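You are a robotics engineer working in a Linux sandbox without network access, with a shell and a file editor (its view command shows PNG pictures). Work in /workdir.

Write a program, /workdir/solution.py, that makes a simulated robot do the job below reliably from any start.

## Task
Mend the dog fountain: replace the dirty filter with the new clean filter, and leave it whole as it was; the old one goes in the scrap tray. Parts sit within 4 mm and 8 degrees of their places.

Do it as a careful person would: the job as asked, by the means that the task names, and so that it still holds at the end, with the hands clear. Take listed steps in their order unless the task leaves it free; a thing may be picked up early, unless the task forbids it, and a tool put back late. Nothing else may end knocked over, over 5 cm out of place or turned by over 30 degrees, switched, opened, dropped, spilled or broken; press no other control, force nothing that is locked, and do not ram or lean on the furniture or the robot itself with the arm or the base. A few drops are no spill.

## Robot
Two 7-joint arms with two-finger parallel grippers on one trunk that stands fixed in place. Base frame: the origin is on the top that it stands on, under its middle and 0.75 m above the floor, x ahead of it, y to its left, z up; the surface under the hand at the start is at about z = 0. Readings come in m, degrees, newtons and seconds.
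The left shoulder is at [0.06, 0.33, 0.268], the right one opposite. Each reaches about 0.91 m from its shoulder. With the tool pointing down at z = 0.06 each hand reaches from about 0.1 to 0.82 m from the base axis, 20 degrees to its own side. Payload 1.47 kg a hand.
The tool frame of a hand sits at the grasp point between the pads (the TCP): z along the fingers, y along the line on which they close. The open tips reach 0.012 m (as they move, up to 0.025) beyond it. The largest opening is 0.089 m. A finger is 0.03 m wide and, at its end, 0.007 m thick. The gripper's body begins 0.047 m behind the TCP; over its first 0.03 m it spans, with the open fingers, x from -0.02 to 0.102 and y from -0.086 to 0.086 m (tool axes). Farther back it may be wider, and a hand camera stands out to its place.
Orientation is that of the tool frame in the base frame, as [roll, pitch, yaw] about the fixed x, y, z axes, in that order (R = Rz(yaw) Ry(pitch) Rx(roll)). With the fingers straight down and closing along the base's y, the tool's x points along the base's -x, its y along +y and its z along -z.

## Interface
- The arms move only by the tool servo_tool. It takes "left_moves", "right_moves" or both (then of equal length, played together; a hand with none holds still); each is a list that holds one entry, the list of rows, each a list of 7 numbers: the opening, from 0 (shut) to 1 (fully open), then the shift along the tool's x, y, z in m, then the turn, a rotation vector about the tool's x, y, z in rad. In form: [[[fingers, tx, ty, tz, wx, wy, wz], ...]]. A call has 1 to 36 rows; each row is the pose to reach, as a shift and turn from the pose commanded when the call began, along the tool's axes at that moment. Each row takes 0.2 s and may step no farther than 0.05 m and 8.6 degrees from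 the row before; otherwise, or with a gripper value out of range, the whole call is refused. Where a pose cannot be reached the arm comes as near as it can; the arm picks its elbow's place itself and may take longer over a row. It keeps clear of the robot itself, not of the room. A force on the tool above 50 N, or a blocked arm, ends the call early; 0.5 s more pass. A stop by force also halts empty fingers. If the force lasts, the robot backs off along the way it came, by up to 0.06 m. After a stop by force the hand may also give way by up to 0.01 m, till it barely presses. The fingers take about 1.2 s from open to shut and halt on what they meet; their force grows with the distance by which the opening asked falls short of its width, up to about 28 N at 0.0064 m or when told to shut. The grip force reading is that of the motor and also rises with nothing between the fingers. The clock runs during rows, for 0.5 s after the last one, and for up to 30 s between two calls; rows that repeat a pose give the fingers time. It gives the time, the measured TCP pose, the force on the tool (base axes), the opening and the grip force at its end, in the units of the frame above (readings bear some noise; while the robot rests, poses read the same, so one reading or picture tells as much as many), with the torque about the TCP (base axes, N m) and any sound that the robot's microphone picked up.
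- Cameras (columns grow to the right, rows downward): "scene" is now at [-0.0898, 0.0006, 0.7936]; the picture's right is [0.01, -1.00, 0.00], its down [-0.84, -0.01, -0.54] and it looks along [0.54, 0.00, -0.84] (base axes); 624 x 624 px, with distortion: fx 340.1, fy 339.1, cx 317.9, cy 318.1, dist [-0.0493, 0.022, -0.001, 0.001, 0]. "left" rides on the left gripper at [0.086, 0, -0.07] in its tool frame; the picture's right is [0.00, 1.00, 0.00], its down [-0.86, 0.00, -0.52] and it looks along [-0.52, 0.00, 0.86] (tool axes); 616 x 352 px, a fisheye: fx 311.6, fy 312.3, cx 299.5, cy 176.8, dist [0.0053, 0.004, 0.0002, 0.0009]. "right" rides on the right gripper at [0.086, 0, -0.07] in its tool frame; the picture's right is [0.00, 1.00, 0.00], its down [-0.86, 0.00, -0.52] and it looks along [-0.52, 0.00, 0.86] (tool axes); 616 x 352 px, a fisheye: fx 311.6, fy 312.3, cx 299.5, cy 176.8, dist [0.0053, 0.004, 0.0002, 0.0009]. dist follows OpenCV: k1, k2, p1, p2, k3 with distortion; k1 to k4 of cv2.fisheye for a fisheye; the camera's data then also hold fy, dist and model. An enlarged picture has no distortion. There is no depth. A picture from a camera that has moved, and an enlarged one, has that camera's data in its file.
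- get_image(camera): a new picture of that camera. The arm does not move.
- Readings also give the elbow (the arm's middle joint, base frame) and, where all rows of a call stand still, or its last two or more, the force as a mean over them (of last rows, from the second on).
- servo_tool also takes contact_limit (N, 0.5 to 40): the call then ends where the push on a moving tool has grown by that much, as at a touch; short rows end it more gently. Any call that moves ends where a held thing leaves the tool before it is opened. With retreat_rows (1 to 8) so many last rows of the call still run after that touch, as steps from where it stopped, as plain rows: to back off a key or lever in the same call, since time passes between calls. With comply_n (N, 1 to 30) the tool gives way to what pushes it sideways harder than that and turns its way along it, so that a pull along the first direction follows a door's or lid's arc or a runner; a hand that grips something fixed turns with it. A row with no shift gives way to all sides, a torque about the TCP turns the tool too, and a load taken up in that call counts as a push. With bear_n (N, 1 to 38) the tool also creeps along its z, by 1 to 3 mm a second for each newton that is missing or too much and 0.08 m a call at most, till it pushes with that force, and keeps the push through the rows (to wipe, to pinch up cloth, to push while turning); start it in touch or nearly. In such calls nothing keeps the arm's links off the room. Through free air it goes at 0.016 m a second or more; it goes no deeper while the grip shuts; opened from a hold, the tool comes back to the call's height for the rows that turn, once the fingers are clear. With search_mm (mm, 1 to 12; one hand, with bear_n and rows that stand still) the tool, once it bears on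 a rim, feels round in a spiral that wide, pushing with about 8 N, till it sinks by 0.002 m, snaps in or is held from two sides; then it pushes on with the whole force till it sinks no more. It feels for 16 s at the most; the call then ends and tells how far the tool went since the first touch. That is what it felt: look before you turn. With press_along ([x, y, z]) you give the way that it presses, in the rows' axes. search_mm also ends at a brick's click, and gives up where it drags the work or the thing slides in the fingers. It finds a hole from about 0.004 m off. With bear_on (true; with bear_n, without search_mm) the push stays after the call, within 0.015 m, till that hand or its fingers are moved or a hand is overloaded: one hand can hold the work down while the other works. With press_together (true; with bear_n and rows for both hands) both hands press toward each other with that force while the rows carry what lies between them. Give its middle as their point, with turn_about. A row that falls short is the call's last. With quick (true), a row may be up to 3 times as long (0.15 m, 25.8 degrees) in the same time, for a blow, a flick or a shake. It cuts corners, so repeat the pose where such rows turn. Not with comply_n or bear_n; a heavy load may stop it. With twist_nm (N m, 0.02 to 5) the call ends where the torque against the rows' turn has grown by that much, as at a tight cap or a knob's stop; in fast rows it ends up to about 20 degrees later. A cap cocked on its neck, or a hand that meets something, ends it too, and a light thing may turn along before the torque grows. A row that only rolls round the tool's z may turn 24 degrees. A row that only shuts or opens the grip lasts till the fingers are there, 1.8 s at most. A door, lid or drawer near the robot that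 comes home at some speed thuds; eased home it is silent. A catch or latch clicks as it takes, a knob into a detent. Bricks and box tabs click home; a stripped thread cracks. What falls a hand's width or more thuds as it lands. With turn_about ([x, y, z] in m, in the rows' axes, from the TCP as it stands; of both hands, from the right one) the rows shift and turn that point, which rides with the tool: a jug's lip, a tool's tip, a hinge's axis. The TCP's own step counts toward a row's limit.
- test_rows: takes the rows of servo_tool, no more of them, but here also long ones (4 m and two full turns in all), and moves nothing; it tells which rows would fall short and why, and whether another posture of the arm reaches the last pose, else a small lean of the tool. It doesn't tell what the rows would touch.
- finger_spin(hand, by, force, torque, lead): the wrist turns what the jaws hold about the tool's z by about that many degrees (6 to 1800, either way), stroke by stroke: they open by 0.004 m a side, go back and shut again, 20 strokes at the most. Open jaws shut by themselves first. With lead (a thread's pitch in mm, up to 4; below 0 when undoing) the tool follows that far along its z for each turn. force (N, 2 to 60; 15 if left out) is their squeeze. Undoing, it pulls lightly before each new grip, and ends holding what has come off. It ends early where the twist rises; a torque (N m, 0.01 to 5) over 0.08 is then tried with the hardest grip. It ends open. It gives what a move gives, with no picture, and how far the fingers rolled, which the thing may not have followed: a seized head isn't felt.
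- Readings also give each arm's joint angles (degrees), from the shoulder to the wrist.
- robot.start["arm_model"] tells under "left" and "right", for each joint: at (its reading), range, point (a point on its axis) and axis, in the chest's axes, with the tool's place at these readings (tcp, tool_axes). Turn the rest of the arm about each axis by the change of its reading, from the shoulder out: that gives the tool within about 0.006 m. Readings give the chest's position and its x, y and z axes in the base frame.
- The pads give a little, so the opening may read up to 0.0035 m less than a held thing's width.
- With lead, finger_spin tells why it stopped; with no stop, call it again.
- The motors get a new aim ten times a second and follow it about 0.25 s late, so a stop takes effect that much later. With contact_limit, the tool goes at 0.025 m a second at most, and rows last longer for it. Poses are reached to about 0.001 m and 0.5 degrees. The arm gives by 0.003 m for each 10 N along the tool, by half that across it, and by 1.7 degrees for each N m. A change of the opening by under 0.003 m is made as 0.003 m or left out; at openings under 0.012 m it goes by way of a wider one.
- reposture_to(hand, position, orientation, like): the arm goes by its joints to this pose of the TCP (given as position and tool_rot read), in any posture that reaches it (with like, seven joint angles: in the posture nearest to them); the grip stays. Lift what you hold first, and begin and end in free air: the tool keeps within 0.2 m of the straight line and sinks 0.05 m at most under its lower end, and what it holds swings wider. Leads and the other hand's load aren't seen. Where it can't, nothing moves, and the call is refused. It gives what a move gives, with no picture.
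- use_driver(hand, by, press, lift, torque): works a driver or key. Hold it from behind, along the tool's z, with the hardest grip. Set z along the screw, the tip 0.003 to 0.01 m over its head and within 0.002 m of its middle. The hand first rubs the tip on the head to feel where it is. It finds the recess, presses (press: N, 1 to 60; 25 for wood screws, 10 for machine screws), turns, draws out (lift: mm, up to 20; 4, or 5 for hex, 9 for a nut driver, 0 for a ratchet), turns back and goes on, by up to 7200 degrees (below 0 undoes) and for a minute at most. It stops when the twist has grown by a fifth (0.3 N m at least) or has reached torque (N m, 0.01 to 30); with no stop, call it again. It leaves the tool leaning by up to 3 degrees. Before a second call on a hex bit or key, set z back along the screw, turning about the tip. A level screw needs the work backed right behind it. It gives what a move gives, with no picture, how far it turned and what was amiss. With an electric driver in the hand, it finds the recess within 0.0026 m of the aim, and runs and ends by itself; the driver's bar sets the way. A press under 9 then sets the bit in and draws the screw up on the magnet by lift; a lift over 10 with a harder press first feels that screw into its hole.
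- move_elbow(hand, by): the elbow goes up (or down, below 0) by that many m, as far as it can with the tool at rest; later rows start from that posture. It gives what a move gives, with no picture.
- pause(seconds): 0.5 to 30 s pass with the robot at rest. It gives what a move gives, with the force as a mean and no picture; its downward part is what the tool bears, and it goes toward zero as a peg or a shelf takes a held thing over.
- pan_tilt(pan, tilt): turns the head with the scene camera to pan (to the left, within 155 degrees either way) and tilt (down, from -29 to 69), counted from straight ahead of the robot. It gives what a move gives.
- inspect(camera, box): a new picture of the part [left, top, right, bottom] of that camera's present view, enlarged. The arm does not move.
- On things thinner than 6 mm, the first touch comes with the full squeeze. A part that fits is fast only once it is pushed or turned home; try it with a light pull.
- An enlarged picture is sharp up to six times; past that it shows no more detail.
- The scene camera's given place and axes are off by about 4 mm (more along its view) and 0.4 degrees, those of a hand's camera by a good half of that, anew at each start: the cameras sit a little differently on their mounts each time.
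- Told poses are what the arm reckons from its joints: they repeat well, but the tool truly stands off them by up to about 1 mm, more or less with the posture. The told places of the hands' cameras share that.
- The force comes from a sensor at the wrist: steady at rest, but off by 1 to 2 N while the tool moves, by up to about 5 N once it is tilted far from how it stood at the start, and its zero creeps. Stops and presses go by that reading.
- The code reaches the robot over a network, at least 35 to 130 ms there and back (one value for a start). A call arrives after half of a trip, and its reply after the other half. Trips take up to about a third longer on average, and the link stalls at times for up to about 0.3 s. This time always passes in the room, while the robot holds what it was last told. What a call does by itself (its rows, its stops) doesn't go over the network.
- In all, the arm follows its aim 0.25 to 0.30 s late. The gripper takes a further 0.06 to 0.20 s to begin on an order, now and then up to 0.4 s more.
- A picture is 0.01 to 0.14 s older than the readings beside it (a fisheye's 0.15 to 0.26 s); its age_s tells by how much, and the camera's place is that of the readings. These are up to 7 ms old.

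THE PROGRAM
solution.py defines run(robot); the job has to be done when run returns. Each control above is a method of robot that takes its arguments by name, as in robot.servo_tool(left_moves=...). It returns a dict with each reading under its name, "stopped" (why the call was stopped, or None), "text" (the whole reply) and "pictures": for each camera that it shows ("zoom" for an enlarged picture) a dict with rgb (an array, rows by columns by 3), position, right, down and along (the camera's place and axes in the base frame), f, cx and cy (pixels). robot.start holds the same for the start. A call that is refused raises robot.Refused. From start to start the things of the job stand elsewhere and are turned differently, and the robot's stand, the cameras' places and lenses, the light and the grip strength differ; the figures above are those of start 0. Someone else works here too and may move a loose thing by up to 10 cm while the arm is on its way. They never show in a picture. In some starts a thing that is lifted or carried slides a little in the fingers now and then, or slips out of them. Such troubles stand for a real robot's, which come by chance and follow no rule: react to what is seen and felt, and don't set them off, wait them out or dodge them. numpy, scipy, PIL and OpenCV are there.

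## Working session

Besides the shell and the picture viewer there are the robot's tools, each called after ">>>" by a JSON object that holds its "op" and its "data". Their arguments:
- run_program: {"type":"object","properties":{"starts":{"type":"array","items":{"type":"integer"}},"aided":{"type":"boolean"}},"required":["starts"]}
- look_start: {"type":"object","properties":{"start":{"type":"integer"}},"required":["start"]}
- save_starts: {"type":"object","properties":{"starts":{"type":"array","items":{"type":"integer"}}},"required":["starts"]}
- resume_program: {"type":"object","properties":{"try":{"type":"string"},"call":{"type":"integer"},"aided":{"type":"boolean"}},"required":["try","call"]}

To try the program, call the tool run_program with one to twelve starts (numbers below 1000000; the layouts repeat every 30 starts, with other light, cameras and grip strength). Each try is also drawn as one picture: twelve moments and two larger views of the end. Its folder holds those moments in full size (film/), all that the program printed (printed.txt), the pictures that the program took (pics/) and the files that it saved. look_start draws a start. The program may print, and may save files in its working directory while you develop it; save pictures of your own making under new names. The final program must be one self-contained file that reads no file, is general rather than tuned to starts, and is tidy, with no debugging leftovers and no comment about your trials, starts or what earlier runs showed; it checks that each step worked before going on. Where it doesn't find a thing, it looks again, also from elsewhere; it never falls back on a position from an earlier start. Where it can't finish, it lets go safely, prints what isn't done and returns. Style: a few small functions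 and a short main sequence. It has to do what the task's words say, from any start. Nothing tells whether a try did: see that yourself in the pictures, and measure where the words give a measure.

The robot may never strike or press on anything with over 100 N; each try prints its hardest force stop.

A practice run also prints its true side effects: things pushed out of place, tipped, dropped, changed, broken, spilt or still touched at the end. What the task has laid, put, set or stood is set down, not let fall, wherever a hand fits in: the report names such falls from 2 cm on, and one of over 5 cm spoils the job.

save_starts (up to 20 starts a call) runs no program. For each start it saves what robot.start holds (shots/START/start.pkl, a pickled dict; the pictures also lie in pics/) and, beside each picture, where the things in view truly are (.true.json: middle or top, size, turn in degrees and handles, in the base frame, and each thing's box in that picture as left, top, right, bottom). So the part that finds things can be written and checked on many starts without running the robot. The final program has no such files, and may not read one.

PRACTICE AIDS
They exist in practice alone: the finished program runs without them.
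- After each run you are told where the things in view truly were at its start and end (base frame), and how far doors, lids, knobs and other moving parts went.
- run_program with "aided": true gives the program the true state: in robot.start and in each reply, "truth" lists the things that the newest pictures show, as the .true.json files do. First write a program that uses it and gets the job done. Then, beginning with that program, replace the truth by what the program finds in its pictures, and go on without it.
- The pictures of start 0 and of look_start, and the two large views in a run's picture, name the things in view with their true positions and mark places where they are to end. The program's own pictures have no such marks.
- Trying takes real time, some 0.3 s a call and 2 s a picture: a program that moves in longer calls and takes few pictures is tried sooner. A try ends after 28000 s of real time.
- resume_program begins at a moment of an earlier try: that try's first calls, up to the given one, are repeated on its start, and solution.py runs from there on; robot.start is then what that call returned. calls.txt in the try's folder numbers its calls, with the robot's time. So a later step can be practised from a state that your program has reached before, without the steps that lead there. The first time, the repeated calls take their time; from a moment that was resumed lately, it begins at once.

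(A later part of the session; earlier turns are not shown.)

```bash
cd /workdir && python - <<'EOF'
import cv2, numpy as np, glob
def sheet(items, name, cols, scale):
    tiles = []
    for s, n in items:
        f = glob.glob(f'runs/046_start{s}/pics/{n:03d}_*.png')[0]
        im = cv2.resize(cv2.imread(f), None, fx=scale, fy=scale, interpolation=cv2.INTER_AREA)
        cv2.putText(im, f'{s}:{n}', (4, 16), cv2.FONT_HERSHEY_SIMPLEX, 0.55, (0, 255, 255), 2)
        tiles.append(im)
    cv2.imwrite(name, np.vstack([np.hstack(tiles[i:i + cols]) for i in range(0, len(tiles), cols)]))
sheet([(61, 341), (61, 353), (61, 377), (61, 381), (63, 478), (63, 482), (63, 485), (63, 504), (66, 410), (66, 423), (66, 439), (66, 444)], 'pics/retry.png', 4, 0.62)
clean = {55: 592, 56: 406, 57: 509, 58: 471, 59: 492, 60: 402, 61: 448, 62: 499, 63: 570, 64: 413, 65: 493, 66: 511}
strain = {55: 666, 56: 482, 57: 591, 58: 551, 59: 573, 60: 487, 61: 527, 62: 577, 63: 651, 64: 487, 65: 576, 66: 591}
sheet([it for s in clean for it in ((s, clean[s]), (s, strain[s]))], 'pics/inside.png', 4, 0.55)
EOF
sed -n 353,378p runs/046_start61/calls.txt | tr '\n' ';'; echo; sed -n 423,440p runs/046_start66/calls.txt | tr '\n' ';'
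```

```text
353 488.1 s servo_tool;354 489.0 s servo_tool;355 489.9 s servo_tool;356 490.7 s servo_tool;357 491.6 s servo_tool;358 497.5 s servo_tool;359 498.4 s servo_tool;360 499.3 s servo_tool;361 500.1 s servo_tool;362 501.0 s servo_tool;363 501.9 s servo_tool;364 502.8 s servo_tool;365 503.7 s servo_tool;366 504.6 s servo_tool;367 505.5 s servo_tool;368 506.9 s servo_tool;369 511.3 s servo_tool;370 512.2 s servo_tool;371 513.0 s servo_tool;372 513.2 s get_image;373 516.7 s servo_tool;374 516.8 s get_image;375 518.9 s servo_tool;376 519.8 s servo_tool;377 520.7 s servo_tool;378 521.6 s servo_tool;
423 518.1 s servo_tool;424 518.9 s servo_tool;425 519.6 s servo_tool;426 520.4 s servo_tool;427 521.8 s servo_tool;428 524.8 s servo_tool;429 525.5 s servo_tool;430 526.3 s servo_tool;431 526.4 s get_image;432 529.6 s servo_tool;433 530.4 s servo_tool;434 530.4 s get_image;435 532.3 s servo_tool;436 533.1 s servo_tool;437 533.9 s servo_tool;438 534.7 s servo_tool;439 535.4 s servo_tool;440 536.2 s servo_tool;
```

View /workdir/pics/retry.png

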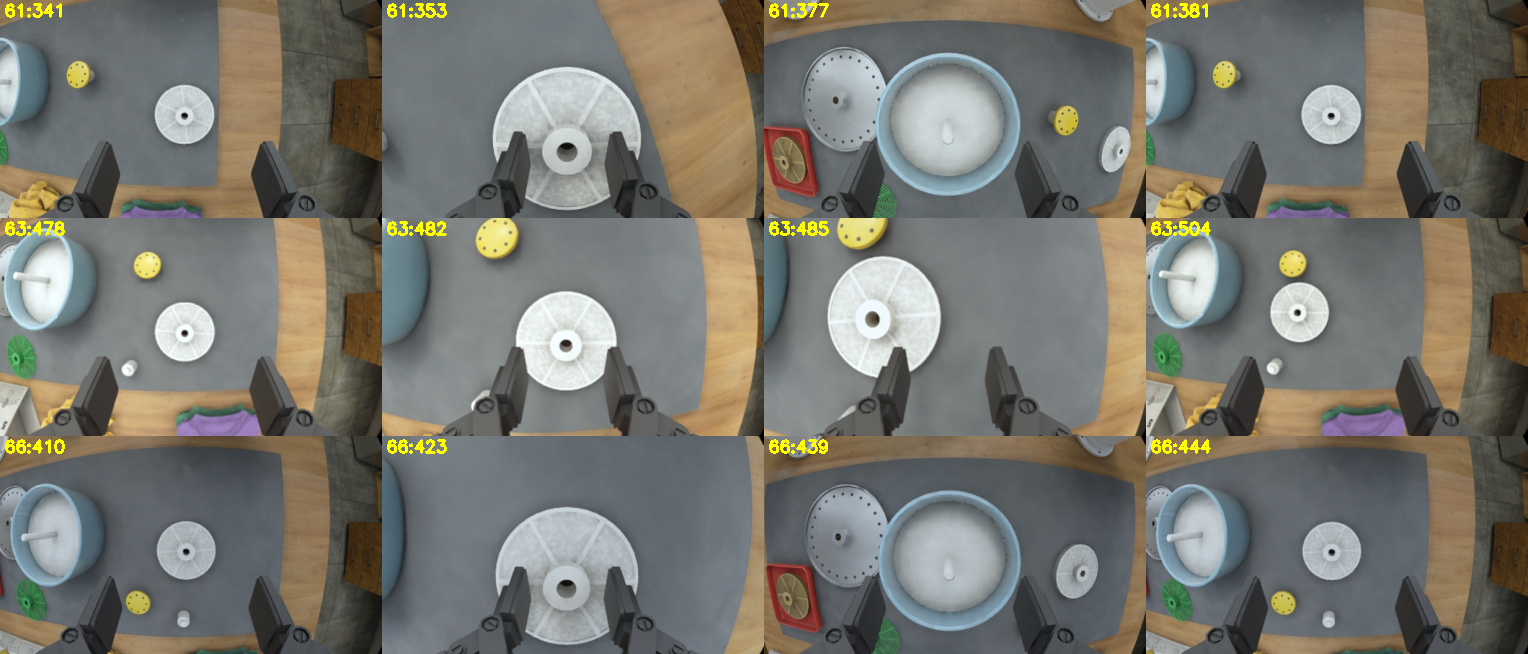

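View /workdir/pics/inside.png

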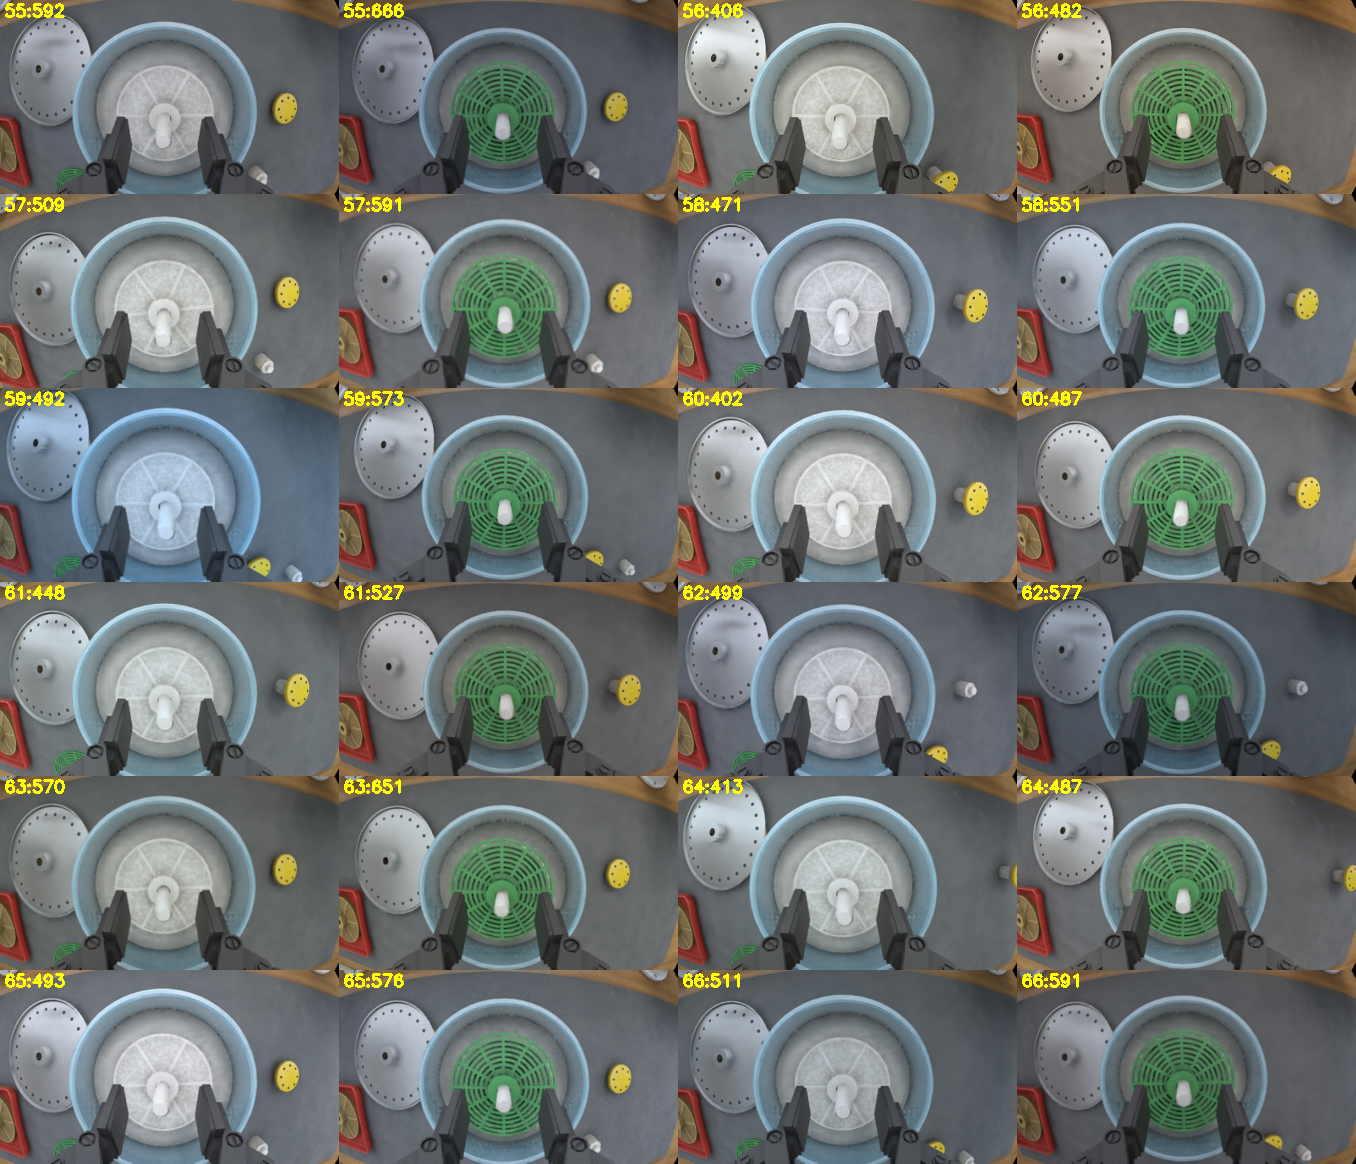

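```bash
cd /workdir && cp solution.py final_solution.py && python - <<'EOF'
for s, a, b in ((61, 346, 374), (61, 386, 414), (66, 413, 433)):
    rows = [l.split() for l in open(f'runs/046_start{s}/calls.txt')]
    print(s, ' '.join(f"{r[0]}:{r[3][:3]}({float(r[1]) - float(p[1]):.1f})" for p, r in zip(rows[a - 2:b - 1], rows[a - 1:b])), '\n')
EOF
```

```text
61 346:ser(3.3) 347:ser(0.9) 348:get(0.1) 349:ser(2.6) 350:ser(1.0) 351:get(0.1) 352:ser(1.1) 353:ser(1.5) 354:ser(0.9) 355:ser(0.9) 356:ser(0.8) 357:ser(0.9) 358:ser(5.9) 359:ser(0.9) 360:ser(0.9) 361:ser(0.8) 362:ser(0.9) 363:ser(0.9) 364:ser(0.9) 365:ser(0.9) 366:ser(0.9) 367:ser(0.9) 368:ser(1.4) 369:ser(4.4) 370:ser(0.9) 371:ser(0.8) 372:get(0.2) 373:ser(3.5) 374:get(0.1) 

61 386:ser(4.4) 387:ser(0.9) 388:ser(0.9) 389:ser(0.9) 390:ser(0.9) 391:ser(0.9) 392:ser(0.9) 393:ser(0.9) 394:ser(0.9) 395:ser(0.8) 396:ser(0.9) 397:ser(0.9) 398:ser(0.9) 399:ser(0.9) 400:ser(1.5) 401:ser(1.5) 402:ser(0.9) 403:get(0.1) 404:ser(2.1) 405:ser(3.4) 406:ser(0.9) 407:ser(0.9) 408:ser(3.5) 409:ser(0.9) 410:ser(0.8) 411:get(0.2) 412:ser(3.2) 413:ser(0.8) 414:ser(0.9) 

66 413:ser(1.8) 414:ser(0.7) 415:ser(0.8) 416:ser(0.8) 417:ser(0.7) 418:ser(5.8) 419:ser(0.8) 420:ser(0.8) 421:ser(0.7) 422:ser(0.8) 423:ser(0.8) 424:ser(0.8) 425:ser(0.7) 426:ser(0.8) 427:ser(1.4) 428:ser(3.0) 429:ser(0.7) 430:ser(0.8) 431:get(0.1) 432:ser(3.2) 433:ser(0.8) 
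```

```bash
cd /workdir && python - <<'EOF'
import glob, os
for s, lo, hi in ((61, 337, 420), (66, 406, 480)):
    rows = [l.split() for l in open(f'runs/046_start{s}/calls.txt')]
    gets = [int(r[0]) for r in rows if r[3] == 'get_image']
    pics = sorted(n for n in (int(os.path.basename(f).split('_')[0]) for f in glob.glob(f'runs/046_start{s}/pics/*.png')) if n)
    pairs = [(p, g) for p, g in zip(pics, gets) if lo <= p <= hi]
    print(s, len(gets), len(pics), pairs)
    a, b = pairs[4][1], pairs[5][1]
    print('  first:', ' '.join(f"{r[0]}:{r[3][:3]}({float(r[1]) - float(p[1]):.1f})" for p, r in zip(rows[a - 2:b], rows[a - 1:b])))
    a, b = pairs[9][1], pairs[10][1]
    print('  second:', ' '.join(f"{r[0]}:{r[3][:3]}({float(r[1]) - float(p[1]):.1f})" for p, r in zip(rows[a - 2:b], rows[a - 1:b])), '\n')
EOF
```

```text
61 78 78 [(337, 298), (341, 302), (348, 308), (351, 311), (353, 313), (377, 335), (381, 339), (387, 345), (390, 348), (394, 351), (416, 372), (418, 374)]
  first: 313:get(0.2) 314:ser(1.9) 315:ser(0.9) 316:ser(0.9) 317:ser(0.8) 318:ser(0.9) 319:ser(2.3) 320:ser(1.3) 321:ser(1.3) 322:ser(1.7) 323:ser(1.9) 324:ser(0.9) 325:ser(0.8) 326:ser(0.9) 327:ser(0.9) 328:ser(0.9) 329:ser(3.5) 330:ser(1.5) 331:ser(1.7) 332:rep(2.6) 333:ser(3.5) 334:ser(0.9) 335:get(0.1)
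  second: 351:get(0.1) 352:ser(1.1) 353:ser(1.5) 354:ser(0.9) 355:ser(0.9) 356:ser(0.8) 357:ser(0.9) 358:ser(5.9) 359:ser(0.9) 360:ser(0.9) 361:ser(0.8) 362:ser(0.9) 363:ser(0.9) 364:ser(0.9) 365:ser(0.9) 366:ser(0.9) 367:ser(0.9) 368:ser(1.4) 369:ser(4.4) 370:ser(0.9) 371:ser(0.8) 372:get(0.2) 

66 96 96 [(406, 364), (410, 368), (416, 374), (420, 377), (423, 380), (439, 396), (444, 400), (450, 406), (453, 409), (456, 412), (476, 431), (479, 434)]
  first: 380:get(0.0) 381:ser(1.0) 382:ser(1.6) 383:ser(0.8) 384:ser(0.7) 385:ser(0.8) 386:ser(0.8) 387:ser(2.3) 388:ser(1.4) 389:ser(1.4) 390:ser(1.6) 391:ser(1.3) 392:ser(0.8) 393:ser(3.4) 394:ser(0.8) 395:ser(0.7) 396:get(0.1)
  second: 412:get(0.1) 413:ser(1.8) 414:ser(0.7) 415:ser(0.8) 416:ser(0.8) 417:ser(0.7) 418:ser(5.8) 419:ser(0.8) 420:ser(0.8) 421:ser(0.7) 422:ser(0.8) 423:ser(0.8) 424:ser(0.8) 425:ser(0.7) 426:ser(0.8) 427:ser(1.4) 428:ser(3.0) 429:ser(0.7) 430:ser(0.8) 431:get(0.1) 
```

```bash
cd /workdir && cat > solution.py <<'EOF'
def run(robot):
    print(robot.start['stopped'])
    print(robot.start['text'][:900])
EOF
```

```text
(no output)
```

>>> {"op": "resume_program", "data": {"try": "046_start61", "call": 319}}

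```text
start 61: the program ran to its end; ended at 435 s after 0 calls; force stops 0; side effects: none; picture: runs/047_start61/film.png
truly, at the start (base frame, m): clean filter middle [0.413, 0.394, 0.019], turned -54.0 degrees; drinking dish middle [0.336, 0.0, 0.114], turned -90.0 degrees; spout tube middle [0.336, 0.0, 0.144], turned -90.0 degrees; spout head middle [0.336, 0.0, 0.166], turned -90.0 degrees; fountain scrap top [0.436, -0.36, 0.01], turned -90.0 degrees; dog fountain middle [0.336, 0.0, 0.077], turned -90.0 degrees; grey work board middle [0.366, 0.0, 0.003], turned -90.0 degrees; scrap tray middle [0.436, -0.36, 0.019], turned -90.0 degrees
truly, at the end (base frame, m): clean filter middle [0.414, 0.395, 0.019], turned -53.0 degrees; hair strainer middle [0.51, -0.161, 0.016], turned -90.0 degrees; drinking dish middle [0.304, -0.2, 0.016], turned -90.0 degrees; spout tube middle [0.335, 0.199, 0.026], turned -90.0 degrees; spout head middle [0.335, 0.199, 0.048], turned -90.0 degrees; dirty filter middle [0.436, -0.358, 0.023], turned -89.0 degrees; fountain scrap top [0.436, -0.36, 0.01], turned -90.0 degrees; scrap tray middle [0.436, -0.36, 0.019], turned -90.0 degrees; folded purple t-shirt middle [0.715, 0.345, 0.031], turned 91.0 degrees; folded green t-shirt middle [0.705, 0.34, 0.01], turned 89.0 degrees; dog fountain middle [0.336, 0.0, 0.077], turned -90.0 degrees; grey work board middle [0.366, 0.0, 0.003], turned -90.0 degrees; dog fountain leaflet middle [0.755, -0.341, 0.133], turned -95.0 degrees
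stopped in row 10 (left hand): the held thing left the tool; the commanded pose is now the measured one
time: 435.3
left_position: [0.4205, 0.3918, 0.0914]
left_tool_rot: [179.7, -24.9, 155.5]
left_wrist_force: [0.4, -0.4, -0.9]
left_ft_torque: [0.08, 0.13, 0.0]
left_width: 0.0
left_gripper_force: 10.3
left_joint angles: [102.2, -59.1, -91.4, 123.7, -57.3, 96.3, -163.7]
left_elbow: [0.1651, 0.565, 0.4171]
right_position: [0.3754, -0.2993, 0.2695]
right_tool_rot: [-179.9, -24.9, -179.8]
right_wrist_force: [0.3, 0.5, 0.4]
right_ft_torque: [-0.06, 0.01, 0.02]
right_width: 0.0888
right_gripper_force: 0.1
right_joint angles: [-102.2, 25.2, 117.2, 118.4, -13.4, 97.9, -157.2]
right_elbow: [0.084, -0.441, 0.5431]
left joints allow a turn about the tool's z of: [20.0, -360.0]
chest position: [0.0001, 0.0, 0.2679]
chest axes: [[1.0, 0.0, 0.0], [0.0, 1.0, 0.0], [0.0, 0.0, 1.0]]
head pan, tilt: [2.4, 58.3]
stopped in row 10 (left hand): the held thing left the tool; the commanded pose is now the measu
```

>>> {"op": "resume_program", "data": {"try": "046_start66", "call": 387}}

```text
start 66: the program ran to its end; ended at 470 s after 0 calls; force stops 0; side effects: none; picture: runs/048_start66/film.png
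truly, at the start (base frame, m): clean filter middle [0.373, 0.256, 0.019], turned -88.0 degrees; drinking dish middle [0.336, 0.0, 0.114], turned -90.0 degrees; spout tube middle [0.336, 0.0, 0.144], turned -90.0 degrees; spout head middle [0.336, 0.0, 0.166], turned -90.0 degrees; fountain scrap top [0.436, -0.36, 0.01], turned -90.0 degrees; dog fountain middle [0.336, 0.0, 0.077], turned -90.0 degrees; grey work board middle [0.366, 0.0, 0.003], turned -90.0 degrees; scrap tray middle [0.436, -0.36, 0.019], turned -90.0 degrees
truly, at the end (base frame, m): clean filter middle [0.373, 0.256, 0.019], turned -88.0 degrees; hair strainer middle [0.51, -0.16, 0.016], turned -90.0 degrees; drinking dish middle [0.303, -0.201, 0.016], turned -90.0 degrees; spout tube middle [0.511, 0.25, 0.026], turned -90.0 degrees; spout head middle [0.477, 0.159, 0.018], turned -90.0 degrees; dirty filter middle [0.435, -0.359, 0.023], turned -90.0 degrees; fountain scrap top [0.436, -0.36, 0.01], turned -90.0 degrees; dog fountain middle [0.336, 0.0, 0.077], turned -90.0 degrees; scrap tray middle [0.436, -0.36, 0.019], turned -90.0 degrees; grey work board middle [0.366, 0.0, 0.003], turned -90.0 degrees; folded green t-shirt middle [0.705, 0.34, 0.01], turned 89.0 degrees; folded purple t-shirt middle [0.715, 0.345, 0.031], turned 91.0 degrees; yellow t-shirt middle [0.692, -0.009, 0.032], its own corners (two of the hem, then the upper outer ends) [[0.771, -0.005, 0.001], [0.699, -0.013, 0.001], [0.643, 0.089, 0.001], [0.747, -0.086, 0.001]], the middle of its top edge [0.608, 0.013, 0.005], 21% lying open; dog fountain leaflet middle [0.75, -0.357, 0.133], turned -92.0 degrees
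stopped in row 10 (left hand): the held thing left the tool; the commanded pose is now the measured one
time: 469.5
left_position: [0.3804, 0.2573, 0.0947]
left_tool_rot: [180.0, -24.8, -177.4]
left_wrist_force: [0.6, 0.3, -0.4]
left_ft_torque: [-0.06, 0.11, 0.02]
left_width: 0.0
left_gripper_force: 12.8
left_joint angles: [23.9, 4.7, -14.5, 134.0, 6.7, 65.9, -172.3]
left_elbow: [0.134, 0.3121, 0.5559]
right_position: [0.3765, -0.3006, 0.2698]
right_tool_rot: [180.0, -25.0, 179.9]
right_wrist_force: [0.2, 0.1, 0.2]
right_ft_torque: [-0.02, -0.01, -0.01]
right_width: 0.0888
right_gripper_force: 0.1
right_joint angles: [-104.8, 23.0, 118.4, 118.3, -11.9, 97.5, -159.1]
right_elbow: [0.081, -0.4302, 0.548]
left joints allow a turn about the tool's z of: [0.0, -350.0]
chest position: [-0.0, 0.0002, 0.268]
chest axes: [[1.0, 0.0, 0.0], [0.0, 1.0, 0.0], [0.0, 0.0, 1.0]]
head pan, tilt: [-8.1, 66.9]
stopped in row 10 (left hand): the held thing left the tool; the commanded pose is now the measured
```

```bash
cd /workdir && cp final_solution.py solution.py && cmp solution.py runs/046_start66/solution.py && echo "restored: identical to the tested program"; for d in $(ls -d runs/04[7-9]* 2>/dev/null); do echo "== $d"; cat $d/printed.txt; done
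```

```text
restored: identical to the tested program
== runs/047_start61
stopped in row 10 (left hand): the held thing left the tool; the commanded pose is now the measured one
time: 435.3
left_position: [0.4205, 0.3918, 0.0914]
left_tool_rot: [179.7, -24.9, 155.5]
left_wrist_force: [0.4, -0.4, -0.9]
left_ft_torque: [0.08, 0.13, 0.0]
left_width: 0.0
left_gripper_force: 10.3
left_joint angles: [102.2, -59.1, -91.4, 123.7, -57.3, 96.3, -163.7]
left_elbow: [0.1651, 0.565, 0.4171]
right_position: [0.3754, -0.2993, 0.2695]
right_tool_rot: [-179.9, -24.9, -179.8]
right_wrist_force: [0.3, 0.5, 0.4]
right_ft_torque: [-0.06, 0.01, 0.02]
right_width: 0.0888
right_gripper_force: 0.1
right_joint angles: [-102.2, 25.2, 117.2, 118.4, -13.4, 97.9, -157.2]
right_elbow: [0.084, -0.441, 0.5431]
left joints allow a turn about the tool's z of: [20.0, -360.0]
chest position: [0.0001, 0.0, 0.2679]
chest axes: [[1.0, 0.0, 0.0], [0.0, 1.0, 0.0], [0.0, 0.0, 1.0]]
head pan, tilt: [2.4, 58.3]
stopped in row 10 (left hand): the held thing left the tool; the commanded pose is now the measu
== runs/048_start66
stopped in row 10 (left hand): the held thing left the tool; the commanded pose is now the measured one
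time: 469.5
left_position: [0.3804, 0.2573, 0.0947]
left_tool_rot: [180.0, -24.8, -177.4]
left_wrist_force: [0.6, 0.3, -0.4]
left_ft_torque: [-0.06, 0.11, 0.02]
left_width: 0.0
left_gripper_force: 12.8
left_joint angles: [23.9, 4.7, -14.5, 134.0, 6.7, 65.9, -172.3]
left_elbow: [0.134, 0.3121, 0.5559]
right_position: [0.3765, -0.3006, 0.2698]
right_tool_rot: [180.0, -25.0, 179.9]
right_wrist_force: [0.2, 0.1, 0.2]
right_ft_torque: [-0.02, -0.01, -0.01]
right_width: 0.0888
right_gripper_force: 0.1
right_joint angles: [-104.8, 23.0, 118.4, 118.3, -11.9, 97.5, -159.1]
right_elbow: [0.081, -0.4302, 0.548]
left joints allow a turn about the tool's z of: [0.0, -350.0]
chest position: [-0.0, 0.0002, 0.268]
chest axes: [[1.0, 0.0, 0.0], [0.0, 1.0, 0.0], [0.0, 0.0, 1.0]]
head pan, tilt: [-8.1, 66.9]
stopped in row 10 (left hand): the held thing left the tool; the commanded pose is now the measured
```

```bash
cd /workdir && cmp solution.py runs/046_start55/solution.py && echo "identical to the tested program" && python -c "import solution; print(solution.run)" && grep -n "open(\|truth\|pickle\|print(" solution.py
```

```text
identical to the tested program
<function run at 0x7f8df994e8e0>
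894:        print(f'Stopped because {trouble}. Not done: {", ".join(undone)}.')
```

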